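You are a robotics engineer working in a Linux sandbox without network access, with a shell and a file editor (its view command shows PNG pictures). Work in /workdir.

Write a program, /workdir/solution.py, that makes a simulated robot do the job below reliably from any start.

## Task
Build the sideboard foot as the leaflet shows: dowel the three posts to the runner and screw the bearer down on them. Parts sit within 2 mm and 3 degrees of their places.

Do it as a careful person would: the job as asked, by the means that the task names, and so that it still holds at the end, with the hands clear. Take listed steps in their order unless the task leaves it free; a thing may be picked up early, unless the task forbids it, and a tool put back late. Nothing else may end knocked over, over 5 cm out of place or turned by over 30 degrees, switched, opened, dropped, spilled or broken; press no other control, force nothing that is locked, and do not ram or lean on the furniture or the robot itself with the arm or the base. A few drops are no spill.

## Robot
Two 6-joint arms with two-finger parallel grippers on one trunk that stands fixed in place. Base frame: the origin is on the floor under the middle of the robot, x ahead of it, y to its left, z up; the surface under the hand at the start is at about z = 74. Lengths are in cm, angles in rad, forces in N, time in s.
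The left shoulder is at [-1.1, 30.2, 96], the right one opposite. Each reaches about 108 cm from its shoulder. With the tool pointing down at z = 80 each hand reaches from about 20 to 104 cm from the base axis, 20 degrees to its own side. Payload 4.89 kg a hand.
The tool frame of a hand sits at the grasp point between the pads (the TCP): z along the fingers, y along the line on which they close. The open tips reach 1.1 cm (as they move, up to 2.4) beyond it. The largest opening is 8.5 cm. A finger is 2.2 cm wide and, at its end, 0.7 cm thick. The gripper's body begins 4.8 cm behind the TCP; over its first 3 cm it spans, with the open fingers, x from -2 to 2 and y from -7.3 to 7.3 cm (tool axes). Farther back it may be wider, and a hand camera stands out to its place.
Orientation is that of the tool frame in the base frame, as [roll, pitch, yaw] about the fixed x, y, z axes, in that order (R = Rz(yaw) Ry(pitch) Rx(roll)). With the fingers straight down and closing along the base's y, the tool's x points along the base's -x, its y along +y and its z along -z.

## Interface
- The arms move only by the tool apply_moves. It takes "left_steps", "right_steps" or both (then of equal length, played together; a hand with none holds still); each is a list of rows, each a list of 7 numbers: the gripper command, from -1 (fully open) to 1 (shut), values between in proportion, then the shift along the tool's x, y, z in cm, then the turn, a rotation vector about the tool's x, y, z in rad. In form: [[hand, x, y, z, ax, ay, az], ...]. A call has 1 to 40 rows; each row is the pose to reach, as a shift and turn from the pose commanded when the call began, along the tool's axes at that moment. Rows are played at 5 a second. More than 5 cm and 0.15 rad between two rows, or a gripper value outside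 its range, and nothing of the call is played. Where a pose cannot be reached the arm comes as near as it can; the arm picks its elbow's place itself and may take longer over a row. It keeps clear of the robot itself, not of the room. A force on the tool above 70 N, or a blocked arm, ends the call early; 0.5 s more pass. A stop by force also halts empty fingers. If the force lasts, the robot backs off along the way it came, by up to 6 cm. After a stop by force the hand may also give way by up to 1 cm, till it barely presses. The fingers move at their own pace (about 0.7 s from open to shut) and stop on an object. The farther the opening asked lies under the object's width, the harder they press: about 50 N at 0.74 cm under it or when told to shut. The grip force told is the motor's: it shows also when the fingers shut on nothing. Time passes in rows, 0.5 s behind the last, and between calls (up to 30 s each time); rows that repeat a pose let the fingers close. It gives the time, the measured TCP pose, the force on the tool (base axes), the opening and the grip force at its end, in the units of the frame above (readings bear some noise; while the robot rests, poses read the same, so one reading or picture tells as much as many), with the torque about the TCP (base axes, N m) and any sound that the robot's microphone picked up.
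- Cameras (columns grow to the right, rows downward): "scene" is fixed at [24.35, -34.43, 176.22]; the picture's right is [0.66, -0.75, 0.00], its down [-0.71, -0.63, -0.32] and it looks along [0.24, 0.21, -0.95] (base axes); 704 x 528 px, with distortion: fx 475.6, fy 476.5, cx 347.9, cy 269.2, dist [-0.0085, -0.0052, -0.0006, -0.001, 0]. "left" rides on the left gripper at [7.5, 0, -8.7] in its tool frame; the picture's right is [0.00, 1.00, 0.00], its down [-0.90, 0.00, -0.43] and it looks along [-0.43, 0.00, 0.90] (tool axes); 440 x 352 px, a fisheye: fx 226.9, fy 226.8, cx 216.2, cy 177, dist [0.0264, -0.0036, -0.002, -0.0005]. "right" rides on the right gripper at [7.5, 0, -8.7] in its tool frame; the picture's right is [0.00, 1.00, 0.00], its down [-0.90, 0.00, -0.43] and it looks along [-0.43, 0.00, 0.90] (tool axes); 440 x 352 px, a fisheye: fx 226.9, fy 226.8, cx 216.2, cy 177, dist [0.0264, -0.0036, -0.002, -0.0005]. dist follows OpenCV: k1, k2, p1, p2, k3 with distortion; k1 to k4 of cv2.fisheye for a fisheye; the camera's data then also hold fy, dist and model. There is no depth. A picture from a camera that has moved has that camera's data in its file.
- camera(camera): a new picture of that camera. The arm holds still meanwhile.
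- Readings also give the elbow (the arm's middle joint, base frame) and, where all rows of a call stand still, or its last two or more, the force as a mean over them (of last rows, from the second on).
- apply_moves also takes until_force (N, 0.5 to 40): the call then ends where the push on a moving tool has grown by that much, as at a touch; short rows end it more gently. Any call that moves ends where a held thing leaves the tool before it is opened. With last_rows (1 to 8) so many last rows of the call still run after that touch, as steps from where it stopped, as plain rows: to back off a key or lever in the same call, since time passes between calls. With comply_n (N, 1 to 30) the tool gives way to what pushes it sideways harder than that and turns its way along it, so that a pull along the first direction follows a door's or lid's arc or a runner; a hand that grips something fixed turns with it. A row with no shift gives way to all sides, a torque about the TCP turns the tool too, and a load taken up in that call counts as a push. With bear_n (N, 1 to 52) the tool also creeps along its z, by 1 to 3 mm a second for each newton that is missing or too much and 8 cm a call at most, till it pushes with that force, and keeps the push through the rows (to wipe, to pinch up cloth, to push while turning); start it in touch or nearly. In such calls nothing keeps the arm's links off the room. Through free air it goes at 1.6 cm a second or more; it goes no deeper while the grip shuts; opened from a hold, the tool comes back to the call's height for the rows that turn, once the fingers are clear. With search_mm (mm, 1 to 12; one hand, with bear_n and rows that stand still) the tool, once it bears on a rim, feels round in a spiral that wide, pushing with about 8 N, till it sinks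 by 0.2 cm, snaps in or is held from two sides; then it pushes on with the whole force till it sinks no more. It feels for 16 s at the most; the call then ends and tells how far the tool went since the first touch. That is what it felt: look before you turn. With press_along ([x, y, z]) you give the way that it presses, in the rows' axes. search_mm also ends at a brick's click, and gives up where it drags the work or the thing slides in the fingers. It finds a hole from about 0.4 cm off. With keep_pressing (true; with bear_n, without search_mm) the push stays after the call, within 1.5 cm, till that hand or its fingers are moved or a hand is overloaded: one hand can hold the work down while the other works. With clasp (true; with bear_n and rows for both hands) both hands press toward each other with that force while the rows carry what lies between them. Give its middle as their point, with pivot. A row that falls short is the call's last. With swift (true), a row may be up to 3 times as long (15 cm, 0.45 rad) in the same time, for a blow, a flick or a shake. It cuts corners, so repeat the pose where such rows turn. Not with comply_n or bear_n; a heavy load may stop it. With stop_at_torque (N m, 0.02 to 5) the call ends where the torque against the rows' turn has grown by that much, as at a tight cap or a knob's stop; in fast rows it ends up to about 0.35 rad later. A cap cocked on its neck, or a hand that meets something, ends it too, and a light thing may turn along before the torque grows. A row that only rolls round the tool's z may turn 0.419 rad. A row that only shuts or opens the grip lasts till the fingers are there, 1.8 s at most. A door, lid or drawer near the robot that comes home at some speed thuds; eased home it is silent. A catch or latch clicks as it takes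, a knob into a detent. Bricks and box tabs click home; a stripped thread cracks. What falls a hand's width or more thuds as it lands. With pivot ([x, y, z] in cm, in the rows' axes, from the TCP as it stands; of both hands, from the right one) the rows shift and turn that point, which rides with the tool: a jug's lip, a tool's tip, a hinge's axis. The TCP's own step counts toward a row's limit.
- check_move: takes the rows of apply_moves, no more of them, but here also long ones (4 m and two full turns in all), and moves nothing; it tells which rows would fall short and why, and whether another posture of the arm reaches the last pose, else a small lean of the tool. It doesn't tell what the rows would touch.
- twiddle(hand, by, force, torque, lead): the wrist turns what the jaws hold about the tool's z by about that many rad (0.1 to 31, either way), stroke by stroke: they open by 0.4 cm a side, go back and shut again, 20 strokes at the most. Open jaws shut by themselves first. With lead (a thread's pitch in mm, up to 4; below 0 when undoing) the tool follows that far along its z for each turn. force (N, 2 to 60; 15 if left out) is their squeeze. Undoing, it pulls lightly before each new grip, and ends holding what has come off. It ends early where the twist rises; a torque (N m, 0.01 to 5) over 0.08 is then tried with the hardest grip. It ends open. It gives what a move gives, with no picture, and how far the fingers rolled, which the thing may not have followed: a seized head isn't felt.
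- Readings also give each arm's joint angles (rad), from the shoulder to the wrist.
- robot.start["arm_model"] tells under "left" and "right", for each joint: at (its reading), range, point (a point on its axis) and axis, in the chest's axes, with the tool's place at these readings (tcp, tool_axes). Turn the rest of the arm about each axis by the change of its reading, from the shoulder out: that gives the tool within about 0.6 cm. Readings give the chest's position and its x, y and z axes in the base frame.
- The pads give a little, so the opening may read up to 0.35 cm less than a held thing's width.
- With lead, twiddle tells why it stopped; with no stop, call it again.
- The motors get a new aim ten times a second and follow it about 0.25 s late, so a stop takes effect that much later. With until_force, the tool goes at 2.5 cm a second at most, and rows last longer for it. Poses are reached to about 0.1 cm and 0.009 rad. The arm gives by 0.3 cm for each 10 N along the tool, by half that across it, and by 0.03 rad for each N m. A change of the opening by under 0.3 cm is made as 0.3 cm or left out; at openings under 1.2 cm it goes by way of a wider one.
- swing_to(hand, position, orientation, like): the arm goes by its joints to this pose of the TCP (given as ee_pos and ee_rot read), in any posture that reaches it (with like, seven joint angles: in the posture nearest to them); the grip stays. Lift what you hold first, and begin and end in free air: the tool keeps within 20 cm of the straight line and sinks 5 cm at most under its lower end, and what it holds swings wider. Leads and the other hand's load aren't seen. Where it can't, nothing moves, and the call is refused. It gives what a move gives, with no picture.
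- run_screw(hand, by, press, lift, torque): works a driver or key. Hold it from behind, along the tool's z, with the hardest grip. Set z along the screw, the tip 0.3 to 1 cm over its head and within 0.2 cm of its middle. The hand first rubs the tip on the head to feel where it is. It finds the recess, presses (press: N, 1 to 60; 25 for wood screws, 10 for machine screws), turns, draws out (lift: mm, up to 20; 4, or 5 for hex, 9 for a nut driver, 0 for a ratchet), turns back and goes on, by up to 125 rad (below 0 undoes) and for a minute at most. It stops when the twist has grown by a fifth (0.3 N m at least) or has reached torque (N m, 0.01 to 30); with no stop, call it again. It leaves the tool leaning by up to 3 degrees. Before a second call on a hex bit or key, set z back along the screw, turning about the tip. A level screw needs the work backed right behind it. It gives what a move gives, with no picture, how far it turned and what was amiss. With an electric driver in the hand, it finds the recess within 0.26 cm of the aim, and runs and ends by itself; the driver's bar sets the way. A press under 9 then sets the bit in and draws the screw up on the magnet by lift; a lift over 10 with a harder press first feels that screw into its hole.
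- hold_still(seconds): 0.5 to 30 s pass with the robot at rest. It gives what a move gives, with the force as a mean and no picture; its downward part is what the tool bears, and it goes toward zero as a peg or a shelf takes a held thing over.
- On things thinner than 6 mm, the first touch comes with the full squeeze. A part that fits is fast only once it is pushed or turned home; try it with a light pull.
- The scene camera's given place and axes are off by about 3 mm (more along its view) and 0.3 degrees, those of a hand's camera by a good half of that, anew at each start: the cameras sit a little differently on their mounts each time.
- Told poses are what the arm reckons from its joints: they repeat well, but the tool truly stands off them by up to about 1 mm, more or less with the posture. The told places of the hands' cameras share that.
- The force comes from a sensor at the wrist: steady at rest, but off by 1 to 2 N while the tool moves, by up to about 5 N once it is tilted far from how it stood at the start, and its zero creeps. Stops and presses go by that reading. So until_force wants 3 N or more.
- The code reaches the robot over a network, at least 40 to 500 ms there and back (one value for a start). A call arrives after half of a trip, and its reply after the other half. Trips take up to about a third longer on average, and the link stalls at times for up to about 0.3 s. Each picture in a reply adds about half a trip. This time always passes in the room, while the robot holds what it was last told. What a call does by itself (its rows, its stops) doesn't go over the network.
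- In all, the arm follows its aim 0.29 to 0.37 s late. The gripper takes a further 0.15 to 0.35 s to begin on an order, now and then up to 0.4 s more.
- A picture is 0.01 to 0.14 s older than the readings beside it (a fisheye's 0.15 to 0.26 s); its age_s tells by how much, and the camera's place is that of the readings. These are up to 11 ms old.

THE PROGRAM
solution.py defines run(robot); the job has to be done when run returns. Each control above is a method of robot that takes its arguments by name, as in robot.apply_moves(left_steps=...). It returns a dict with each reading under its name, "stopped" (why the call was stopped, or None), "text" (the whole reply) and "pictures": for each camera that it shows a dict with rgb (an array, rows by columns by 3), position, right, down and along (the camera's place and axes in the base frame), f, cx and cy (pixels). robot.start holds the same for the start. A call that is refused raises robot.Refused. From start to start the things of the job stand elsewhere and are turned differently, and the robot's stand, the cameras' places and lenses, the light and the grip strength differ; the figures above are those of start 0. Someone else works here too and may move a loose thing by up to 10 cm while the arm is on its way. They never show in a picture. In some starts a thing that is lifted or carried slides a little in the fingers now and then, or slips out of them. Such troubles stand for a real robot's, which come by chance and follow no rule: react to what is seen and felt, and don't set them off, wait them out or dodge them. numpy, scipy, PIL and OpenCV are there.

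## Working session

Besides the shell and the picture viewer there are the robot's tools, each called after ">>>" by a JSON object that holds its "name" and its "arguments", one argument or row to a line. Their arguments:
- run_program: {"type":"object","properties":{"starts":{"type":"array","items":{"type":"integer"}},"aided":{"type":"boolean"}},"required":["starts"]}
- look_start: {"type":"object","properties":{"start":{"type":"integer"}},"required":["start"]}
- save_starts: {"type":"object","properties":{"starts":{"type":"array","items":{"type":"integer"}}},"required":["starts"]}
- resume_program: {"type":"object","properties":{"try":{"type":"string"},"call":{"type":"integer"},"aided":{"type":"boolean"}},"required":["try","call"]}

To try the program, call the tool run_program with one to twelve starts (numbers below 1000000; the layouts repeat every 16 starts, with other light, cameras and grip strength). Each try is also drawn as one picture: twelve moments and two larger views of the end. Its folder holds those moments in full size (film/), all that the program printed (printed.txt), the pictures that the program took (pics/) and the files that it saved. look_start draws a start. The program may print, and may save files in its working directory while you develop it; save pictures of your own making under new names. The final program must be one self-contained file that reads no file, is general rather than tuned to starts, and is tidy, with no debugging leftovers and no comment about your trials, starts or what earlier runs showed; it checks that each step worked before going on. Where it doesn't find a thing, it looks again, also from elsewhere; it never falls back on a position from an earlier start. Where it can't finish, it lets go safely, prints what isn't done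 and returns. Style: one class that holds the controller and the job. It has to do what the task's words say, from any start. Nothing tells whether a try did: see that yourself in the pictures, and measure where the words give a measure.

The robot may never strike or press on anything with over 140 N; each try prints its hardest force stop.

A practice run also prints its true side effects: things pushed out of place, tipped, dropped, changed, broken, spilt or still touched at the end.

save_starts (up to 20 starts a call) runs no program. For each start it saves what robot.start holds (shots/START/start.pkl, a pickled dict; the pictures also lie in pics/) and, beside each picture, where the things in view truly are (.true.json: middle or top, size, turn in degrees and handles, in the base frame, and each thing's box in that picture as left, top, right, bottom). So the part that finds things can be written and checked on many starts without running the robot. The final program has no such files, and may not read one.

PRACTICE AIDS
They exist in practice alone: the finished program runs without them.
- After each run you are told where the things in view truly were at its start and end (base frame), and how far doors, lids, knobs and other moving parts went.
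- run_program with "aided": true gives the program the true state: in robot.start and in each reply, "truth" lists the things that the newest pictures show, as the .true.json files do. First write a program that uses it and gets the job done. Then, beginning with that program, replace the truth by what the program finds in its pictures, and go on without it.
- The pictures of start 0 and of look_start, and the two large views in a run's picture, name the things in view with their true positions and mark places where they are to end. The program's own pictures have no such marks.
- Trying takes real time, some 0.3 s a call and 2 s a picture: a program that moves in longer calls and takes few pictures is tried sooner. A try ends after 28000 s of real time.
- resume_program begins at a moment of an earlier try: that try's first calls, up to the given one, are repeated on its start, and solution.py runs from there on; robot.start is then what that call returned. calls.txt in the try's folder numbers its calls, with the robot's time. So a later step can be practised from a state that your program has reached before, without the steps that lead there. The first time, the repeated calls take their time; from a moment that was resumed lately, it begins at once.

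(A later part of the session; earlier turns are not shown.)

```bash
cd /workdir; cat dev/b_job.py
```

```text
# ---------------------------------------------------------------------------------------- the job

HANDS = ('left', 'right')
OPEN = 8.5
FLIP = np.diag([-1.0, 1.0, -1.0, 1.0])
QUARTERS = (0, np.pi / 2, np.pi, -np.pi / 2)
SURVEY = (((54, 2, 108), (40, -40, 106)), ((68, 20, 108), (64, -36, 108)), ((40, 26, 106), (40, -12, 106)))
PARKING = {'left': (42, 34, 104), 'right': (38, -44, 106)}
SLOTS = tuple(product((-4.5, -1.5, 1.5, 4.5), (-1.5, 1.5)))
STATIONS = (('left', WIDE, -12.5, (-14.1, -10.9)), ('middle', NARROW, 0.0, (0.0,)), ('right', WIDE, 12.5, (10.9, 14.1)))
RUNNER_TOP = BENCH + 2.6
DOWEL_TOP = RUNNER_TOP + 1.4
POST_TOP = RUNNER_TOP + 6.0
BEARER_TOP = POST_TOP + 1.8
SCREW_HEAD = BENCH + 4.75
SCREW_HANG = 4.1
BIT_REACH = 18.97


class Trouble(Exception):
    """A step cannot be finished."""


class Slipped(Trouble):
    """A thing has left the fingers."""


def pointing_down(point, yaw=0.0):
    """The tool pose with the fingers straight down; at yaw 0 the camera is on the robot's side."""
    return upright(*point, yaw) @ FLIP


def heading(tool):
    return np.arctan2(-tool[0, 1], tool[1, 1])


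def raised(frame, height):
    return pose((0, 0, height)) @ frame


def at_height(frame, z):
    return raised(frame, z - frame[2, 3])


def between(start, goal, stride):
    """Poses along the straight way from start to goal, close enough for rows."""
    shift, turn = goal[:3, 3] - start[:3, 3], turn_of(inverse(start) @ goal)
    count = int(max(1, np.ceil(np.linalg.norm(shift) / stride), np.ceil(np.linalg.norm(turn) / 0.13)))
    return [pose(share * shift) @ start @ pose(turn=share * turn) for share in np.arange(1, count + 1) / count]


def lattice(low, high):
    """Points spread over a box."""
    return np.array(list(product(*[np.linspace(a, b, int((b - a) / 2) + 2) for a, b in zip(low, high)])))


def hand_points(width):
    """Points all over the gripper, its camera and the wrist, in the tool frame."""
    fingers = np.vstack([lattice(*box) for box in finger_boxes(width)])
    return np.vstack([fingers, fingers * (1, -1, 1), lattice((4, -2, -12), (9.5, 2, -8)),
                      lattice((-4, -4, -26), (4, 4, -9))])


def gap(points, boxes):
    """The least distance from the points to the (size, pose) boxes."""
    outside = [np.abs(carry(inverse(frame), points)) - np.divide(size, 2) for size, frame in boxes]
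    return min((np.linalg.norm(np.maximum(each, 0), axis=-1).min() for each in outside), default=np.inf)


class Thing:
    """Something on the bench: its kind, its pose, what rides on it and, when held, its pose in the hand."""

    def __init__(self, part, frame):
        self.part, self.frame, self.riders, self.in_hand, self.width = part, frame, [], None, None

    def put(self, frame):
        for rider in self.riders:
            rider.put(frame @ inverse(self.frame) @ rider.frame)
        self.frame = frame

    def top(self):
        return self.frame[2, 3] + self.part.size[2] / 2

    def spot(self, x, y, z):
        """The upright pose over a place of this thing, at a height over the floor."""
        return at_height(self.frame @ pose((x, y, 0)), z)


class FootBuilder:
    """The controller of both arms and the job that they do."""

    def __init__(self, robot):
        self.robot = robot
        self.reading = robot.start
        self.aim = {hand: self.tool(hand) for hand in HANDS}
        self.opening = dict.fromkeys(HANDS, OPEN)
        self.mount = {hand: np.eye(4) for hand in HANDS}
        self.held = dict.fromkeys(HANDS)
        self.things, self.posts = [], []
        self.runner = self.bearer = self.block = self.stand = self.driver = None

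    # ------------------------------------------------------------------------------------ moving

    def tool(self, hand):
        return pose(self.reading[f'{hand}_ee_pos'],
                    Rotation.from_euler('xyz', self.reading[f'{hand}_ee_rot']).as_rotvec())

    def height(self, hand):
        return self.reading[f'{hand}_ee_pos'][2]

    def width(self, hand):
        return self.reading[f'{hand}_width']

    def push(self, hand):
        return self.reading[f'{hand}_ft_force'][2]

    def rows(self, hand, way):
        grip = 1 - 2 * self.opening[hand] / OPEN
        steps = [inverse(self.aim[hand]) @ goal for goal in way]
        return [[grip, *step[:3, 3].tolist(), *turn_of(step).tolist()] for step in steps]

    def play(self, ways, **options):
        """Leads the hands through their lists of poses; tells why a call was stopped, or None."""
        length = max(map(len, ways.values()))
        for first in range(0, length, 22):
            stretch = {hand: [way[min(k, len(way) - 1)] for k in range(first, min(first + 22, length))]
                       for hand, way in ways.items()}
            self.reading = self.robot.apply_moves(**{f'{hand}_steps': self.rows(hand, way)
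                                                     for hand, way in stretch.items()}, **options)
            for hand, way in stretch.items():
                went = np.linalg.norm(way[-1][:3, 3] - self.aim[hand][:3, 3]) > 1
                off = np.abs(way[-1][:3, 3] - self.tool(hand)[:3, 3]).max()
                astray = self.reading['stopped'] or 'bear_n' in options or (went and off > 0.13 and self.push(hand) < 5)
                self.aim[hand] = self.tool(hand) if astray else way[-1]
            self.check_loads()
            if self.reading['stopped']:
                return self.reading['stopped']
        return None

    def check_loads(self):
        for hand, load in self.held.items():
            if load and self.width(hand) < load.width - 0.4:
                raise Slipped(f'the {load.part.name} has slipped out of the {hand} hand')

    def way(self, hand, goals, stride=4.0, rest=0):
        poses = [self.aim[hand]]
        for goal in goals:
            poses += between(poses[-1], goal, stride)
        return poses[1:] + poses[-1:] * rest

    def move(self, hand, *goals, stride=4.0, rest=0, **options):
        return self.play({hand: self.way(hand, goals, stride, rest)}, **options)

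    def lift(self, hand, height, stride=2.0, rest=0):
        self.move(hand, raised(self.aim[hand], height), stride=stride, rest=rest)

    def lower(self, hand, z, force, stride=0.25):
        """Goes straight down to this height, or until the push has grown by this force; True at a touch."""
        return bool(self.move(hand, at_height(self.aim[hand], z), stride=stride, until_force=force))

    def jaws(self, hand, opening):
        self.opening[hand] = opening
        self.play({hand: [self.aim[hand]] * 3})
        return self.width(hand)

    def settle(self, hand, goal, reach=0.0):
        """Brings the point at this reach along the tool to its goal as closely as the arm can."""
        point = (0, 0, reach)
        for _ in range(4):
            shift = carry(goal, point) - carry(self.tool(hand), point)
            turn = turn_of(goal @ inverse(self.tool(hand)))
            if np.abs(shift[:2]).max() < 0.055 and np.abs(turn).max() < 0.009:
                break
            turned = pose(turn=turn * (np.abs(turn) > 0.005)) @ self.aim[hand]
            turned[:3, 3] += carry(self.aim[hand], point) - carry(turned, point) + shift * (0.8, 0.8, 0)
            self.move(hand, turned, rest=1)

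    def standing(self, *without):
        return [thing for thing in self.things if thing not in without and thing not in self.held.values()]

    def room(self, hand, tools, *without):
        """How near the hand and its load come to the things on the bench at these poses."""
        points = hand_points(self.opening[hand])
        load = self.held[hand]
        if load:
            size = np.array(load.part.size)
            points = np.vstack([points, carry(load.in_hand, lattice(-size / 2, size / 2))])
            if load is self.driver:
                points = np.vstack([points, carry(load.in_hand, lattice((0, 0, -21), (0, 0, 0)))])
        return gap(np.vstack([carry(tool, points) for tool in tools]),
                   [(thing.part.size, thing.frame) for thing in self.standing(*without)])

    def travel(self, hand, goal, rest=2):
        """Goes up, across at the lowest clear height, and down to the goal."""
        start = self.aim[hand]
        middle = pointing_down((start[:3, 3] + goal[:3, 3]) / 2, (heading(start) + heading(goal)) / 2)
        needed = min(2.0, self.room(hand, [start]), self.room(hand, [goal])) - 0.2
        for z in np.arange(max(start[2, 3], goal[2, 3]), 130, 2.0):
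            first, second, third = (at_height(each, z) for each in (start, middle, goal))
            if self.room(hand, between(first, second, 2) + between(second, third, 2)) > needed:
                break
        stops = [first] * bool(z > start[2, 3] + 0.1) + [second, third] + [goal] * bool(z > goal[2, 3] + 0.1)
        self.move(hand, *stops, rest=rest)
        if np.linalg.norm(self.tool(hand)[:3, 3] - goal[:3, 3]) > 1:
            raise Trouble(f'the {hand} hand does not get to {goal[:3, 3].round()}')

    def park(self, hand):
        if np.linalg.norm(self.aim[hand][:3, 3] - PARKING[hand]) > 1:
            self.travel(hand, pointing_down(PARKING[hand]), rest=0)

    def grasp(self, hand, frame, turns, *without):
        """The tool pose at a frame, turned against it by one of these angles so that the hand has room."""
        yaws = sorted((wrap(yaw_of(frame) + turn) for turn in turns), key=abs)
        tools = [pointing_down(frame[:3, 3], yaw) for yaw in yaws if abs(yaw) < 2.2]
        return max(tools, key=lambda tool: min(2.0, self.room(hand, [tool, raised(tool, 7)], *without)))

    def close_on(self, hand, grasp, width):
        """Goes down to a grasp and shuts the fingers; backs off again unless they hold something this wide."""
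        opening = self.opening[hand]
        self.travel(hand, raised(grasp, 3.5), rest=1)
        if not self.lower(hand, grasp[2, 3], 8, 0.5):
            self.settle(hand, grasp, 1.0)
            if -0.35 < self.jaws(hand, 0) - width < 0.3:
                return True
            self.jaws(hand, opening)
        self.move(hand, raised(grasp, 7), stride=2)
        return False

    def hold(self, hand, thing, in_hand):
        thing.in_hand, thing.width, self.held[hand] = in_hand, self.width(hand), thing

    def let_go(self, hand, opening):
        thing, self.held[hand] = self.held[hand], None
        self.jaws(hand, opening)
        return thing

    def press(self, hand, top, force):
        """Presses with the shut fingers till what is under them is down at this height; True if it is."""
        self.jaws(hand, 0)
        self.lower(hand, top + 2.0, 6, 0.3)
        for _ in range(6):
            if self.push(hand) > force - 4 or self.height(hand) < top + 1.9:
                break
            self.lift(hand, -0.036 * (force - self.push(hand)), stride=0.4, rest=1)
        reached = self.height(hand) - 2.3
        self.move(hand, at_height(self.aim[hand], reached + 6), stride=2)
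        return abs(reached - top - 0.03) < 0.17

    # ------------------------------------------------------------------------------------ looking

    def look(self, hand):
        view = make_view(self.robot.camera(camera=hand)['pictures'][hand], self.width(hand), self.mount[hand])
        view.hand = hand
        return view

    def view_from(self, hand, goal):
        self.travel(hand, goal)
        return self.look(hand)

    def loads(self, *without):
        return [(load.part.size, self.tool(hand) @ load.in_hand)
                for hand, load in self.held.items() if load and load not in without]

    def fit_thing(self, thing, views, **options):
        """Fits a known thing in views that other things may partly cover."""
        covers = [(other.part.size, other.frame) for other in self.standing(thing) if other.top() > thing.top() + 0.1]
        return fit(views, thing.part, thing.frame, others=covers + self.loads(thing), **options)

    def search(self, views, parts, count, area=AREA):
        """The things of these kinds that the views show, best first."""
        found = []
        for part in parts:
            for start in candidates(views, part, count, area):
                seen = fit(views, part, start, reaches=(5, 4, 2.5, 2))
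                if seen.quality > 0.35 and has_hue(views, part, seen.frame):
                    found.append(seen)
        return sorted(found, key=lambda seen: -seen.quality)

    def stands_free(self, part, frame, *without):
        inside = carry(frame, lattice(*np.outer((-0.4, 0.4), part.size)))
        return gap(inside, [(thing.part.size, thing.frame) for thing in self.standing(*without)]) > 0

    def adopt(self, found):
        """Takes the first of the found things that stands clear of the known ones, if there is one."""
        for seen in found:
            if self.stands_free(seen.part, seen.frame):
                self.things.append(Thing(seen.part, seen.frame))
                return self.things[-1]
        return None

    def watch(self, thing, hand, viewpoint, good=0.7, **options):
        """Measures a thing from a viewpoint that depends on its place, and follows it if it has been moved."""
        for _ in range(4):
            view = self.view_from(hand, viewpoint())
            seen = self.fit_thing(thing, [view], **options)
            if seen.quality < good:
                self.find_again(thing, hand)
                continue
            shift = np.linalg.norm(seen.frame[:2, 3] - thing.frame[:2, 3])
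            thing.put(seen.frame)
            if shift < 0.7:
                return view
        raise Trouble(f'the {thing.part.name} cannot be made out')

    def find_again(self, thing, hand):
        """Searches round the place where a thing was."""
        x, y = thing.frame[:2, 3]
        views = []
        for ahead, aside in ((4, -11), (14, 0), (4, 11), (-4, 0)):
            z = 118 if self.held[hand] is self.driver else 102
            views.append(self.view_from(hand, pointing_down((np.clip(x + ahead, 34, 76), y + aside, z))))
            views[-1].usable = masks_for(views[-1:], self.loads())[0]
        reach = 16 + thing.part.size[0] / 2
        before, fits = thing.frame, []
        for start in candidates(views, thing.part, 6, (x - reach, x + reach, y - reach, y + reach)):
            thing.put(upright(*start[:3, 3], yaw_of(before) + wrap(yaw_of(start) - yaw_of(before), np.pi)))
            seen = self.fit_thing(thing, views, reaches=(6, 4, 2.5, 2))
            if np.linalg.norm(seen.frame[:2, 3] - (x, y)) < 16 and self.stands_free(thing.part, seen.frame, thing, *thing.riders):
                fits.append(seen)
        thing.put(max(fits, key=lambda seen: seen.quality).frame if fits else before)

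    def measure_load(self, hand, slack):
        """Takes a picture and corrects the held part's pose in the hand."""
        load, view = self.held[hand], self.look(hand)
        seen = fit([view], load.part, self.tool(hand) @ load.in_hand, slack, reaches=(4, 4, 2.5, 2, 2))
        load.in_hand = inverse(self.tool(hand)) @ seen.frame
< truncated lines 329-378 >
...best = max((fit(views, part, post.frame @ pose(turn=(0, 0, turn)), reaches=(8, 6, 4, 2.5, 2))
                        for part in (WIDE, NARROW) for turn in (0, np.pi / 2)), key=lambda seen: seen.quality)
            post.part, post.frame = best.part, best.frame
        if [post.part is NARROW for post in self.posts].count(True) != 1:
            raise Trouble('the posts cannot be told apart')

    def sort_slots(self):
        """Tells the stand's dowels from its screws by their colour."""
        def viewpoint(ahead=-2, aside=2.5):
            return self.grasp('right', self.stand.spot(0, 0, 87), QUARTERS[1::2]) @ pose((ahead, aside, 0))

        views = [self.watch(self.stand, 'right', viewpoint), self.view_from('right', viewpoint(-2, -2.5)),
                 self.view_from('right', viewpoint(-5, 0))]
        self.stand.put(self.fit_thing(self.stand, views).frame)
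        greyness = {slot: slot_greyness(views, self.stand.frame, slot) for slot in SLOTS}
        order = sorted(SLOTS, key=greyness.get)
        self.dowel_slots, self.screw_slots = sorted(order[:5]), sorted(order[5:])

    def find_parts(self):
        overview = self.survey()
        self.park('right')
        self.calibrate_camera('left')
        self.sort_posts(overview)
        self.park('left')
        self.calibrate_camera('right')
        self.sort_slots()

    # ------------------------------------------------------------------------------------ dowels

    def take_dowel(self):
        slot = self.dowel_slots.pop(0)
        self.opening['right'] = 2.4

        def grasp():
            return self.grasp('right', self.stand.spot(*slot, 80.6), QUARTERS, self.stand)

        for _ in range(3):
            self.watch(self.stand, 'right', lambda: raised(grasp(), 6) @ pose((-2, 0, 0)))
            if self.close_on('right', grasp(), DOWEL.size[0]):
                place = upright(*self.stand.spot(*slot, 77.8)[:3, 3], heading(self.tool('right')))
                in_hand = inverse(self.tool('right')) @ place
                in_hand[1, 3] = 0
                self.hold('right', Thing(DOWEL, place), in_hand)
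                self.lift('right', 2, stride=0.5)
                return self.lift('right', 2)
        raise Trouble('no dowel comes out of the stand')

    def insert_dowel(self, x):
        def goal():
            tool = self.grasp('right', self.runner.spot(x, 0, RUNNER_TOP + 4.6), np.arange(0, 6, np.pi / 6), self.runner)
            return tool @ pose((-self.held['right'].in_hand[0, 3], 0, 0))

        for _ in range(3):
            self.watch(self.runner, 'right', lambda: at_height(goal(), 85) @ pose((-2, 0, 0)))
            self.travel('right', goal(), rest=1)
            self.settle('right', goal(), 4.3)
            self.lower('right', RUNNER_TOP + 2.8, 15, 0.15)
            if self.height('right') < RUNNER_TOP + 3.9:
                self.let_go('right', 2.4)
                return self.move('right', at_height(self.aim['right'], 82.5), stride=2)
        raise Trouble('the dowel does not go into its hole')

    def set_dowel(self, x):
        self.park('left')
        self.take_dowel()
        self.insert_dowel(x)
        if not any(self.press('right', DOWEL_TOP, force) for force in (48, 60)):
            raise Trouble('the dowel does not go home')

    # ------------------------------------------------------------------------------------ posts

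    def take_post(self, post):
        self.opening['left'] = post.part.size[0] + 2.0

        def grasp():
            return self.grasp('left', raised(post.frame, 1.5), QUARTERS[1::2], post)

        for _ in range(3):
            self.watch(post, 'left', lambda: raised(grasp(), 7))
            if self.close_on('left', grasp(), post.part.size[0]):
                self.hold('left', post, inverse(grasp()) @ post.frame)
                return self.lift('left', 3, stride=1.5, rest=2)
        raise Trouble(f'the {post.part.name} cannot be gripped')

    def insert_post(self, post, x):
        def goal():
            seats = [self.runner.spot(x, 0, DOWEL_TOP + 3.3) @ pose(turn=(0, 0, turn)) for turn in (0, np.pi)]
            return min((seat @ inverse(post.in_hand) for seat in seats), key=lambda tool: abs(heading(tool)))

        for _ in range(3):
            self.measure_load('left', (0.01, 0.3, 0.5, 0.1, 0, 0))
            self.watch(self.runner, 'left', lambda: self.over_runner(x, 87) @ pose((-5, 0, 0)),
                       marks=[mark for mark in RUNNER.marks if mark > x + 3])
            self.measure_load('left', (0.01, 0.3, 0.5, 0.1, 0, 0))
            self.move('left', raised(goal(), 1), goal(), stride=2, rest=1)
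            self.settle('left', goal(), 4.5)
            self.lower('left', goal()[2, 3] - 1.9, 22, 0.15)
            if self.height('left') < goal()[2, 3] - 0.6:
                self.let_go('left', post.part.size[0] + 2.0)
                post.frame = self.runner.spot(x, 0, POST_TOP - 3)
                self.runner.riders.append(post)
                return self.move('left', at_height(self.aim['left'], 87.0), stride=2)
            self.lift('left', 3, rest=2)
        raise Trouble(f'the {post.part.name} does not go onto its dowels')

    def set_post(self, part, x):
        self.park('right')
        post = max((post for post in self.posts if post.part is part and post not in self.runner.riders),
                   key=lambda post: -np.linalg.norm(post.frame[:2, 3] - self.runner.spot(x, 0, 0)[:2, 3]))
        self.take_post(post)
        self.insert_post(post, x)
        if not any(self.press('left', POST_TOP, force) for force in (64 if part is WIDE else 48, 66)):
            raise Trouble(f'the {part.name} does not go home')

    # ------------------------------------------------------------------------------------ bearer

    def take_bearer(self):
        bearer = self.bearer
        self.opening['left'] = 7.5

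        def grasp():
            yaws = [wrap(yaw_of(bearer.frame) + turn) for turn in (0, np.pi)]
            return pointing_down(carry(bearer.frame, (0, 0, 1.5)), max(yaw for yaw in yaws if yaw < 2.4))

        for _ in range(3):
            self.watch(bearer, 'left', lambda: self.grasp('left', raised(bearer.frame, 12), QUARTERS[1::2]) @ pose((-4, 0, 0)), 0.6)
            self.watch(bearer, 'left', lambda: raised(grasp(), 7), 0.6)
            if self.close_on('left', grasp(), BEARER.size[1]):
                self.hold('left', bearer, inverse(grasp()) @ bearer.frame)
                return self.lift('left', 3, stride=1.5, rest=2)
        raise Trouble('the bearer cannot be gripped')

    def lay_bearer(self):
        bearer = self.bearer

        def goal():
            seats = [self.runner.spot(0, 0, BEARER_TOP - 0.9) @ pose(turn=(0, 0, turn)) for turn in (0, np.pi)]
            return max((seat @ inverse(bearer.in_hand) for seat in seats), key=heading)

        self.measure_load('left', (0.3, 0.1, 0.5, 0, 0.1, 0.01))
        self.watch(self.runner, 'left', lambda: self.over_runner(0, 94) @ pose((-4, 0, 0)), 0.6, marks=())
        self.travel('left', raised(goal(), 2.5))
        self.measure_load('left', (0.3, 0.1, 0.5, 0, 0.1, 0.01))
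        self.move('left', raised(goal(), 0.4), stride=1, rest=1)
        self.settle('left', raised(goal(), 0.4))
        self.lower('left', goal()[2, 3] - 0.5, 5, 0.1)
        self.let_go('left', 7.5)
        bearer.frame = self.runner.spot(0, 0, BEARER_TOP - 0.9)
        self.lift('left', 5)

    def set_bearer(self):
        for _ in range(3):
            self.take_bearer()
            self.lay_bearer()
            view = self.watch(self.runner, 'left', lambda: self.over_runner(0, 94) @ pose((-4, 0, 0)), 0.5, marks=())
            self.bearer.put(self.fit_thing(self.bearer, [view]).frame)
            holes = np.outer(BEARER.marks, (1, 0, 0))
            if np.abs(carry(inverse(self.runner.frame) @ self.bearer.frame, holes) - holes)[:, :2].max() < 0.15:
                return self.runner.riders.append(self.bearer)
        raise Trouble('the bearer does not lie true on the posts')

    # ------------------------------------------------------------------------------------ screws

    def take_driver(self):
        self.park('left')
        driver = self.driver
        self.opening['right'] = 7.0
        for _ in range(3):
            def viewpoint(turn=np.pi / 2):
                return pointing_down([*driver.frame[:2, 3], 101], wrap(yaw_of(self.block.frame) + turn))

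            views = [self.watch(self.block, 'right', viewpoint, 0.55), self.view_from('right', viewpoint(np.pi))]
            driver.put(self.fit_thing(driver, views, reaches=(8, 5, 3, 2)).frame)
            if self.close_on('right', pointing_down([*driver.frame[:2, 3], 93.6], wrap(yaw_of(driver.frame) + np.pi)), 4.2):
                self.hold('right', driver, inverse(self.tool('right')) @ driver.frame)
                self.home = inverse(self.block.frame) @ self.tool('right')
                self.block.riders.remove(driver)
                self.lift('right', 8, stride=1, rest=2)
                self.look('right')
                return
        raise Trouble('the driver cannot be gripped')

    def run_driver(self, **options):
        self.reading = self.robot.run_screw(hand='right', **options)
        self.aim['right'] = self.tool('right')
        self.check_loads()

    def take_screw(self):
        slot = self.screw_slots.pop(0)

        def goal():
            return pointing_down(self.stand.spot(*slot, SCREW_HEAD + BIT_REACH + 0.5)[:3, 3])

        self.watch(self.stand, 'right', lambda: raised(goal(), 5) @ pose((-5, 0, 0)), 0.6)
        self.move('right', raised(goal(), 2), goal(), stride=2, rest=1)
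        self.settle('right', goal(), BIT_REACH)
        self.run_driver(by=6, press=5, lift=20)
        self.lift('right', 3, stride=0.5)
        self.lift('right', 3)

    def drive_screw(self, x):
        def goal(point):
            return pointing_down([*point[:2], BEARER_TOP + BIT_REACH + SCREW_HANG + 0.5])

        view = self.watch(self.runner, 'right', lambda: raised(goal(self.bearer.spot(x, 0, 0)[:3, 3]), 2) @ pose((-5, 0, 0)), 0.4, marks=())
        pixel, darkness = find_mark(view, view.usable, self.bearer.frame, np.array([x, 0, 0.8]), BEARER.mark_radius, 1.0)
        if darkness < 0.1:
            raise Trouble('the hole for the screw is not seen')
        above = goal(cast(view, pixel, BEARER_TOP - COUNTERSINK))
        self.move('right', raised(above, 1), above, stride=2, rest=1)
        self.settle('right', above, BIT_REACH + SCREW_HANG)
        self.look('right')
        self.run_driver(by=125, press=35, lift=15)
        if self.height('right') > BEARER_TOP + BIT_REACH + 0.1:
            raise Trouble('the screw does not go home')
        self.lift('right', 6)

    def set_screw(self, x):
        self.take_screw()
        self.drive_screw(x)

    def side_view(self, turn=0.0):
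        return self.over_runner(0, 86, turn) @ pose((6.5, 0, 0)) @ pose(turn=(0, -0.6, 0))

    def side_grip(self, pitch, back):
        z = RUNNER_TOP + 0.35 + 1.1 * np.cos(pitch)
        depth = ((POST_TOP - z) * np.cos(pitch) - 2.25) / np.sin(pitch) - 2.5
        return (self.over_runner(0, z) @ pose((-depth, 0, 0)) @ pose(turn=(0, pitch - np.pi / 2, 0))
                @ pose((0, 0, -2.5 - back)))

    def set_middle_screw(self):
        """The narrow post can spin on its one dowel, so the left hand holds it square meanwhile."""
        self.take_screw()
        self.travel('right', pointing_down([*self.stand.frame[:2, 3], 114]), rest=0)
        self.opening['left'] = 6.5
        self.watch(self.runner, 'left', lambda: self.over_runner(0, 96) @ pose((-2, 0, 0)), 0.5, marks=())
        pitch = np.radians(38)
        self.move('left', self.over_runner(0, 96) @ pose((6.5, 0, 0)), self.side_view(), self.side_grip(pitch, 5), rest=2)
        self.look('left')
        if self.move('left', self.side_grip(pitch, 0), stride=0.5, until_force=6):
            raise Trouble('the fingers do not get round the narrow post')
        self.settle('left', self.side_grip(pitch, 0), 1.0)
        if abs(self.jaws('left', 0) - NARROW.size[0]) > 0.3:
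            raise Trouble('the narrow post is not held square')
        self.drive_screw(0.0)
        self.jaws('left', 6.5)
        self.move('left', self.side_grip(pitch, 5), stride=1)
        self.move('left', self.side_view())

    def return_driver(self):
        def home():
            return self.block.frame @ self.home

        self.watch(self.block, 'right', lambda: raised(home(), 10), 0.6)
        self.move('right', raised(home(), 7), stride=1, rest=1)
        self.settle('right', raised(home(), 7), BIT_REACH)
        self.lower('right', home()[2, 3] - 0.6, 6, 0.3)
        if self.height('right') > home()[2, 3] + 0.4:
            raise Trouble('the driver does not go into its block')
        self.driver.frame = self.tool('right') @ self.driver.in_hand
        self.let_go('right', 7.0)
        self.lift('right', 9, stride=1.5)

    def check_foot(self):
        self.park('right')
        views = []
        for turn in (0.5, -0.5, 0.0):
            self.move('left', self.side_view(turn), rest=2)
            views.append(self.look('left'))
        self.move('left', self.over_runner(0, 96) @ pose((6.5, 0, 0)))
        self.runner.put(self.fit_thing(self.runner, views, marks=()).frame)
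        for post in self.posts:
            seen = self.fit_thing(post, views, slack=(0.3, 0.3, 0, 0, 0, 0.3), reaches=(3, 3, 2, 2), marks=())
            if seen.quality < 0.6 or abs(wrap(yaw_of(seen.frame) - yaw_of(self.runner.frame), np.pi)) > 0.05:
                raise Trouble(f'the {post.part.name} does not stand square')

    # ------------------------------------------------------------------------------------ the whole

    def steps(self):
        steps = [('find the parts', self.find_parts)]
        for name, part, x, holes in STATIONS:
            steps += [(f'set a dowel for the {name} post', partial(self.set_dowel, hole)) for hole in holes]
            steps += [(f'set the {name} post', partial(self.set_post, part, x))]
        return steps + [('lay the bearer on the posts', self.set_bearer), ('take the driver', self.take_driver),
                        ('drive the right screw', partial(self.set_screw, 12.5)),
                        ('drive the left screw', partial(self.set_screw, -12.5)),
                        ('drive the middle screw', self.set_middle_screw),
                        ('put the driver back', self.return_driver), ('check the foot', self.check_foot)]

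    def build(self):
        steps = self.steps()
        try:
            while steps:
                steps[0][1]()
                steps.pop(0)
            for hand in HANDS:
                self.park(hand)
            print('The foot is built.')
        except (Trouble, self.robot.Refused) as trouble:
            print(f'Stopped: {trouble}. Not done: ' + '; '.join(name for name, _ in steps) + '.')


def run(robot):
    FootBuilder(robot).build()
```

```bash
cd /workdir; cat dev/dbg.py dev/tlib.py dev/mk.sh dev/show.py dev/t12.py; ls runs | tail -30; nproc
```

```text
import pickle, json, time, inspect, traceback
np.set_printoptions(precision=2, suppress=True, linewidth=200)
LOG = open('log.txt', 'a', buffering=1); say = print
def print(*a, **k): say(*a, **k, file=LOG)
SKIP = ('play', 'move', 'run', 'call', '<listcomp>', '<module>', 'look', 'main', '_run_code', '_run_module_code', 'run_path', '_run_module_as_main', '<genexpr>', '<lambda>', 'build', 'step', 'view_from', 'wrapped', 'lift')
def who(n=9): return '<'.join(fr.function for fr in inspect.stack(0)[2:n] if fr.function not in SKIP)
class Spy:
    def __init__(s, robot): s.r = robot; s.n = 0; s.start = robot.start; s.Refused = robot.Refused; s.known = {}; s.last = robot.start; s.seen = []; s.b = None
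    def __getattr__(s, name):
        f = getattr(s.r, name)
        def call(**kw):
            res = f(**kw); s.n += 1; w = who()
            if name == 'camera':
                h = kw['camera']
                d = dict(res['pictures'][h]); d['who'] = w; d['truth'] = res.get('truth'); d['width'] = s.last[h + '_width'] if h != 'scene' else 0
                d['hand'] = h; d['mount'] = s.b.mount.get(h); d['tools'] = {k: s.b.tool(k) for k in HANDS}; d['held'] = {k: v and (v.part.name, v.in_hand) for k, v in s.b.held.items()}
                pickle.dump(d, open(f'v{s.n:03d}.pkl', 'wb')); s.seen = res.get('truth') or []
                extra = ''
                load = s.b.held.get(h)
                if load and s.seen:
                    T = s.b.tool(h); key = {'driver': 'electric cross screwdriver'}.get(load.part.name, load.part.name)
                    c = [t for t in s.seen if t['name'].endswith(key)]
                    if c:
                        t = min(c, key=lambda t: np.linalg.norm(np.array(t['centre']) - T[:3, 3]))
                        extra = f"INHAND {load.part.name} {carry(inverse(T), t['centre'])} tilt {t.get('tilt')} model {load.in_hand[:3, 3]}"
                print(f'#{s.n} pic {h[0]} {w}', extra)
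                for t in s.seen:
                    if t['name'] in ('foot runner', 'foot bearer', 'screw stand', 'tool block', 'narrow post'):
                        o = s.known.get(t['name']); s.known[t['name']] = t
                        if o and np.linalg.norm(np.subtract(o['centre'], t['centre'])[:2]) > 0.8 and abs(o['centre'][2] - t['centre'][2]) < 0.3 and t['centre'][2] < 78 and not load:
                            print('MOVED', t['name'], o['centre'], o.get('yaw'), '->', t['centre'], t.get('yaw'))
            elif 'left_ee_pos' in res:
                s.last = res
                hs = [h for h in HANDS if h + '_steps' in kw or kw.get('hand') == h] or HANDS
                for h in hs:
                    print(f"#{s.n} t{res['t']:.0f} {h[0]} {w[:44]}", np.array(res[h + '_ee_pos']), 'F', np.array(res[h + '_ft_force']), 'w', res[h + '_width'], 'g', round(res[h + '_grip_force']), re.sub(r'stopped in row \d+ \(\w+ hand\): the force on the tool changed by as much.*', 'TOUCH', res['stopped'] or '')[:200])
                for l in res['text'].split('\n'):
                    if not l.startswith(('t:', 'left_', 'right_', 'chest', 'stopped', 'stops so far', 'truth', 'left joints allow', 'right joints allow', 'turned')) and l.strip(): print('      |', l[:400])
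            return res
        return call
    def show(s, *names):
        for t in s.seen:
            if any(n in t['name'] for n in names): print('      T', t['name'], t['centre'], t.get('yaw'), t.get('tilt'), t.get('foot_top_z'))
import re
SPY = None
_fit, _cal, _grey = fit, calibrate, slot_greyness
def fit(views, part, start, *a, **k):
    s = _fit(views, part, start, *a, **k); w = who(7)
    if not any(x in w for x in ('search', 'fit_block', 'sort_posts')):
        c = [t for t in SPY.seen if part.name in t['name'] and 'shaft' not in t['name']]
        t = c and min(c, key=lambda t: np.linalg.norm(np.array(t['centre']) - s.frame[:3, 3]))
        d = inverse(start) @ s.frame
        print(f'   fit {part.name} q{s.quality:.2f} n{s.sought} m{len(s.marks)} d', d[:3, 3], np.degrees(turn_of(d)).round(1), 'err', t and (s.frame[:3, 3] - t['centre']), w[:30])
    return s
def calibrate(views, start):
    r = _cal(views, start); print('   cal', len(r[2]), round(r[2].std(), 3)); return r
def slot_greyness(*a):
    g = _grey(*a); print('   grey', a[2], round(g, 2)); return g
def save(b, tag):
    def enc(v):
        if isinstance(v, Thing): return ('T', id(v))
        if isinstance(v, list): return [enc(x) for x in v]
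        if isinstance(v, dict): return {k: enc(x) for k, x in v.items()}
        return v
    alls = {id(t): t for t in b.things + [h for h in b.held.values() if h]}
    d = {k: enc(v) for k, v in vars(b).items() if k not in ('robot', 'steps')}
    d['all'] = {i: {k: (v.name if k == 'part' else enc(v)) for k, v in vars(t).items()} for i, t in alls.items()}
    pickle.dump(d, open(f'state_{tag}.pkl', 'wb')); print('STATE', tag, 'call', b.robot.n)
def load(b, path, n=0):
    d = pickle.load(open(path, 'rb')); alls = d.pop('all'); parts = {v.name: v for k, v in globals().items() if isinstance(v, Record) and k.isupper() and hasattr(v, 'name')}
    objs = {i: Thing(None, None) for i in alls}
    def dec(v):
        if isinstance(v, tuple) and len(v) == 2 and isinstance(v[0], str) and v[0] == 'T': return objs[v[1]]
        if isinstance(v, list): return [dec(x) for x in v]
        if isinstance(v, dict): return {k: dec(x) for k, x in v.items()}
        return v
    for i, t in alls.items(): vars(objs[i]).update({k: parts[v] if k == 'part' else dec(v) for k, v in t.items()})
    vars(b).update({k: dec(v) for k, v in d.items()}); b.reading = {**b.reading, **b.robot.start}; b.robot.last = b.reading; b.robot.n = n
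def begin(robot, path=None, n=0, first=0):
    global SPY
    SPY = Spy(robot); b = SPY.b = FootBuilder(SPY)
    if path: load(b, path, n)
    steps = b.steps()
    def wrap_step(i, name, f):
        def step():
            save(b, i); print('STEP', i, name); return f()
        return name, step
    b.steps = lambda: [wrap_step(i, *s) for i, s in enumerate(steps)][first:]
    return b
def finish(b):
    try: b.build()
    except Exception: print('CRASH', traceback.format_exc())
    for h in HANDS: b.robot.camera(camera=h)
    b.robot.camera(camera='scene')
def run(robot): finish(begin(robot))
import sys,pickle,json,glob,time,os
exec(open('/workdir/dev/a_vision.py').read()); exec(open('/workdir/dev/b_job.py').read())
np.set_printoptions(precision=3,suppress=True,linewidth=170)
def V(f,w=8.5,err=np.eye(4)): return make_view(pickle.load(open(f,'rb')),w,err)
def draw(view,items,sc=2):
    im=np.clip(view.rgb,0,255).astype(np.uint8)[...,::-1].copy(); im[view.usable==0]=im[view.usable==0]//2+np.array([60,0,60],np.uint8)
    im=cv2.resize(im,None,fx=sc,fy=sc,interpolation=cv2.INTER_CUBIC)
    for part,frame in items:
        p,_,_=box_edges(part.size,carry(inverse(frame),view.frame[:3,3]))
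        for q in (project(view,carry(frame,p))+.5)*sc-.5: cv2.circle(im,tuple(np.round(q).astype(int)),1,(0,255,0),-1)
    return im
def sheet(ims,cols,out='/workdir/pics/a.png'):
    ims=list(ims)
    while len(ims)%cols: ims.append(ims[0]*0)
    cv2.imwrite(out,np.vstack([np.hstack(ims[i:i+cols]) for i in range(0,len(ims),cols)]))
def RV(run,n,err=None):
    d=pickle.load(open(glob.glob(f'/workdir/runs/{run}*')[0]+f'/v{n:03d}.pkl','rb')); v=make_view(d,d['width'],d.get('mount',np.eye(4)) if err is None else err); v.truth=d['truth']; v.who=d['who']; v.d=d; v.hand=d.get('hand'); return v
def pics(run): return sorted(int(f[-7:-4]) for f in glob.glob(glob.glob(f'/workdir/runs/{run}*')[0]+'/v???.pkl'))
def true_frame(v,name):
    t=[t for t in v.truth if t['name']==name]
    return upright(*t[0]['centre'],np.radians(t[0]['yaw'])) if t else None
class Fake:
    start={f'{h}_{k}':v for h in HANDS for k,v in (('ee_pos',[0,0,0]),('ee_rot',[0,0,0]))}
#!/bin/bash
cd /workdir; cat dev/a_vision.py dev/b_job.py dev/dbg.py ${1:+dev/$1.py} > solution.py; python3 -m pyflakes solution.py 2>/dev/null | grep -v "redefinition\|imported but"; python3 -c "import ast;ast.parse(open('/workdir/solution.py').read())"
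import sys,cv2,numpy as np,pickle,glob
run=glob.glob(f'/workdir/runs/{sys.argv[1]}*')[0]; cols=int(sys.argv[2]); sc=float(sys.argv[3]); crop=[int(c) for c in sys.argv[4].split(',')] if ',' in sys.argv[4] else None
ims=[]
for n in sys.argv[5 if crop else 4:]:
    im=pickle.load(open(f'{run}/v{int(n):03d}.pkl','rb'))['rgb'][...,::-1]
    if im.shape[0]!=352: im=cv2.resize(im,(440,352))
    if crop: im=im[crop[1]:crop[3],crop[0]:crop[2]]
    im=cv2.resize(im,None,fx=sc,fy=sc,interpolation=cv2.INTER_CUBIC); cv2.putText(im,n,(4,14),0,0.5,(0,255,255),1); ims.append(im)
while len(ims)%cols: ims.append(ims[0]*0)
cv2.imwrite('/workdir/pics/a.png',np.vstack([np.hstack(ims[i:i+cols]) for i in range(0,len(ims),cols)]))
exec(open('/workdir/dev/tlib.py').read())
rows=[]
for run in ['022_start112','022_start116','022_start120']:
    vs=[v for v in (RV(run,n) for n in pics(run)[:20]) if 'sort_slots' in v.who]
    fr=fit(vs,STAND,true_frame(vs[0],'screw stand')).frame
    row=[]
    for v in vs:
        g=np.stack(np.meshgrid(np.arange(-6,6,.025),np.arange(-3.2,3.2,.025)),-1); p=np.dstack([g,np.full(g.shape[:2],2.8)])
        row.append(np.clip(sample(v.rgb,project(v,carry(fr,p))),0,255).astype(np.uint8)[...,::-1])
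    rows+=row
sheet(rows,3)
005_start106
005_start108
005_start109
005_start111
006_start5
007_start5
008_start5
009_start5
010_start5
011_start5
012_start5
013_start5
014_start5
015_start5
016_start5
017_start5
018_start5
019_start5
020_start112
020_start113
020_start114
020_start115
021_start112
021_start113
022_start112
022_start114
022_start115
022_start116
022_start118
022_start120
2
```

```bash
cd /workdir; sed -n 322,385p dev/b_job.py
```

```text
        thing.put(max(fits, key=lambda seen: seen.quality).frame if fits else before)

    def measure_load(self, hand, slack):
        """Takes a picture and corrects the held part's pose in the hand."""
        load, view = self.held[hand], self.look(hand)
        seen = fit([view], load.part, self.tool(hand) @ load.in_hand, slack, reaches=(4, 4, 2.5, 2, 2))
        load.in_hand = inverse(self.tool(hand)) @ seen.frame
        return view

    # ------------------------------------------------------------------------------------ finding

    def survey(self):
        """Looks over the bench, from new places each time, till all parts and tools are found."""
        self.play({hand: self.way(hand, [at_height(self.aim[hand], 108)]) for hand in HANDS})
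        for shift in ((0, 0, 0), (5, -6, -2), (-4, 6, 2), (4, 4, 4)):
            views = []
            for places in SURVEY:
                self.play({hand: self.way(hand, [pointing_down(np.add(place, shift))], rest=2)
                           for hand, place in zip(HANDS, places)})
                views += [self.look(hand) for hand in HANDS]
            boards = self.search(views, [RUNNER, BEARER], 3, (16, 72, -40, 20))
            self.runner = self.runner or self.adopt(s for s in boards if s.part is RUNNER and len(s.marks) >= 2)
            self.bearer = self.bearer or self.adopt(s for s in boards if s.part is BEARER and self.runner)
            if not self.block:
                blocks = (fit_block(views, spot) for spot in driver_spots(views, 3))
                self.block = self.adopt(seen for seen in blocks if seen.quality > 0.45)
            self.stand = self.stand or self.adopt(self.search(views, [STAND], 5, (16, 84, -66, 0)))
            posts = self.search(views, [WIDE, NARROW], 6, (16, 84, -5, 40))
            self.posts += filter(None, [self.adopt(posts) for _ in range(3 - len(self.posts))])
            if self.runner and self.bearer and self.block and self.stand and len(self.posts) == 3:
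                self.driver = Thing(DRIVER, self.block.spot(-DRIVER_SEAT, 0, BENCH + DRIVER.top - DRIVER.size[2] / 2))
                self.block.riders = [self.driver, Thing(HAND_DRIVER, self.block.spot(DRIVER_SEAT, 0, 87.3))]
                self.things += self.block.riders
                return views
        raise Trouble('not all parts and tools are found')

    def over_runner(self, x, z, turn=0.0):
        return pointing_down(self.runner.spot(x, 0, z)[:3, 3], yaw_of(self.runner.frame) + np.pi / 2 + turn)

    def calibrate_camera(self, hand):
        for _ in range(3):
            views = [self.watch(self.runner, hand, lambda: self.over_runner(0, 86), 0.5)]
            views += [self.view_from(hand, self.over_runner(-7, 86, turn)) for turn in (1.1, -1.1)]
            error, frame, misfits = calibrate(views, self.runner.frame)
            if len(misfits) >= 14 and misfits.std() < 0.4:
                self.mount[hand] = error
                return self.runner.put(frame)
        raise Trouble(f'the {hand} camera cannot be calibrated')

    def sort_posts(self, overview):
        """Tells the narrow post from the wide ones."""
        for view in overview:
            view.frame = view.told @ self.mount[view.hand]
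        for post in self.posts:
            views = [self.view_from('left', pointing_down([*post.frame[:2, 3], 88]))]
            views += [view for view in overview if np.linalg.norm(view.frame[:2, 3] - post.frame[:2, 3]) < 30]
            best = max((fit(views, part, post.frame @ pose(turn=(0, 0, turn)), reaches=(8, 6, 4, 2.5, 2))
                        for part in (WIDE, NARROW) for turn in (0, np.pi / 2)), key=lambda seen: seen.quality)
            post.part, post.frame = best.part, best.frame
        if [post.part is NARROW for post in self.posts].count(True) != 1:
            raise Trouble('the posts cannot be told apart')

    def sort_slots(self):
        """Tells the stand's dowels from its screws by their colour."""
```

```bash
cd /workdir; ls runs/022_start112 | head -80; tail -40 runs/022_start112/log.txt | cut -c1-220
```

```text
calls.txt
film
film.png
log.txt
pics
printed.txt
solution.py
state_0.pkl
state_1.pkl
state_2.pkl
state_3.pkl
state_4.pkl
state_5.pkl
v003.pkl
v004.pkl
v006.pkl
v007.pkl
v009.pkl
v010.pkl
v013.pkl
v015.pkl
v017.pkl
v019.pkl
v021.pkl
v023.pkl
v026.pkl
v028.pkl
v030.pkl
v032.pkl
v034.pkl
v036.pkl
v038.pkl
v045.pkl
v057.pkl
v064.pkl
v077.pkl
v083.pkl
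v085.pkl
v086.pkl
v099.pkl
v106.pkl
v120.pkl
v126.pkl
v128.pkl
v129.pkl
v130.pkl
#98 t215 r travel<watch<take_dowel<set_dowel [ 50.11 -41.1   86.62] F [0.1 0.2 0.6] w 2.39 g 0 
#99 pic r watch<take_dowel<set_dowel 
   fit stand q0.83 n150 m0 d [-0.01 -0.01  0.  ] [0.  0.  0.1] err [ 0.03 -0.03  0.05] fit_thing<watch<take_dowel<set
#100 t218 r travel<close_on<take_dowel<set_dowel [ 48.16 -40.93  84.11] F [0.5 0.3 0.3] w 2.39 g 0 
#101 t220 r lower<close_on<take_dowel<set_dowel [ 48.15 -40.93  80.64] F [ 0.6 -0.1  0.2] w 2.39 g 0 
#102 t223 r jaws<close_on<take_dowel<set_dowel [ 48.14 -40.93  80.63] F [ 0.7 -0.1  0.1] w 0.75 g 40 
#103 t225 r take_dowel<set_dowel [ 48.11 -40.89  82.61] F [ 0.8  0.4 -0.5] w 0.75 g 40 
#104 t226 r take_dowel<set_dowel [ 48.13 -40.94  84.54] F [0.5 0.3 0.1] w 0.75 g 41 
#105 t230 r travel<watch<insert_dowel<set_dowel [56.   -9.25 84.95] F [-0.1 -0.9 -0.2] w 0.75 g 41 
#106 pic r watch<insert_dowel<set_dowel INHAND dowel [ 0.01 -0.05  2.85] tilt 1 model [-0.02  0.    2.83]
   fit runner q0.98 n110 m3 d [0.02 0.04 0.  ] [0. 0. 0.] err [-0.    0.04  0.  ] fit_thing<watch<insert_dowel<s
#107 t232 r travel<insert_dowel<set_dowel [54.05 -9.62 81.12] F [1.  0.4 0.6] w 0.75 g 41 
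#108 t234 r settle<insert_dowel<set_dowel [54.1  -9.53 81.15] F [ 0.6 -0.1  0. ] w 0.75 g 41 
#109 t237 r lower<insert_dowel<set_dowel [54.1  -9.54 80.12] F [ 0.4  0.1 -0.3] w 0.75 g 40 TOUCH
#110 t240 r jaws<let_go<insert_dowel<set_dowel [54.1  -9.54 80.12] F [0.3 0.  0.8] w 2.44 g 0 
#111 t241 r insert_dowel<set_dowel<finish [54.1  -9.54 82.57] F [ 0.6  0.3 -0.5] w 2.44 g 0 
#112 t243 r jaws<press<set_dowel [54.09 -9.54 82.55] F [ 0.5  0.3 -0.6] w 0.0 g 30 
#113 t246 r lower<press<set_dowel [54.08 -9.54 81.18] F [0.6 0.3 1.9] w 0.0 g 31 TOUCH
#114 t248 r press<set_dowel [54.08 -9.52 80.67] F [-5.9 -2.8 27.6] w 0.0 g 31 
#115 t250 r press<set_dowel [54.07 -9.52 80.36] F [-8.5 -3.8 38.3] w 0.0 g 31 
#116 t251 r press<set_dowel [54.08 -9.51 80.35] F [-10.7  -5.   47.1] w 0.0 g 31 
#117 t253 r press<set_dowel [54.12 -9.56 84.12] F [ 0.2  0.1 -0.7] w 0.0 g 30 
STATE 5 call 117
STEP 5 set the middle post
#118 t258 r travel<park<set_post [ 37.8  -43.87 106.04] F [ 0.3 -0.3 -0.7] w 0.0 g 30 
#119 t262 l travel<watch<take_post<set_post [60.45 13.62 85.48] F [ 0.3  0.3 -0.4] w 6.01 g 0 
#120 pic l watch<take_post<set_post 
   fit narrow post q1.00 n103 m1 d [-0.03  0.    0.  ] [ 0.   0.  -0.1] err [-0.04 -0.02  0.  ] fit_thing<watch<take_post<set_
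#121 t264 l travel<close_on<take_post<set_post [60.56 13.67 81.98] F [ 0.4 -0.2  0.2] w 6.01 g 0 
#122 t267 l lower<close_on<take_post<set_post [60.54 13.69 78.47] F [-0.1  0.3 -0.1] w 6.01 g 0 
#123 t268 l settle<close_on<take_post<set_post [60.49 13.57 78.45] F [0.1 0.3 0.1] w 6.01 g 0 
#124 t271 l jaws<close_on<take_post<set_post [60.49 13.58 78.44] F [ 0.5  0.4 -0.1] w 4.0 g 41 
#125 t273 l take_post<set_post [60.48 13.58 81.44] F [ 0.2  0.1 -1.3] w 4.0 g 40 
#126 pic l measure_load<insert_post<set_post<finish INHAND narrow post [ 0.08 -0.02  1.44] tilt 90 model [ 0.  -0.   1.5]
   fit narrow post q1.00 n55 m1 d [ 0.02  0.02 -0.05] [ 0.4 -0.  -0. ] err [ 0.1  -0.04 -0.11] measure_load<insert_post<set_p
#127 t276 l travel<watch<insert_post<set_post [59.17 -8.72 86.92] F [-0.2  0.2 -0.3] w 0.0 g 32 stopped in row 9 (left hand): the held thing left the tool; the commanded pose is now the measured one
Stopped: the narrow post has slipped out of the left hand. Not done: set the middle post; set a dowel for the right post; set a dowel for the right post; set the right post; lay the bearer on the posts; take the driver; 
#128 pic l finish INHAND narrow post [-10.15  -0.36  11.17] tilt 180 model [-0.02 -0.02  1.55]
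#129 pic r finish 
#130 pic s finish 
```

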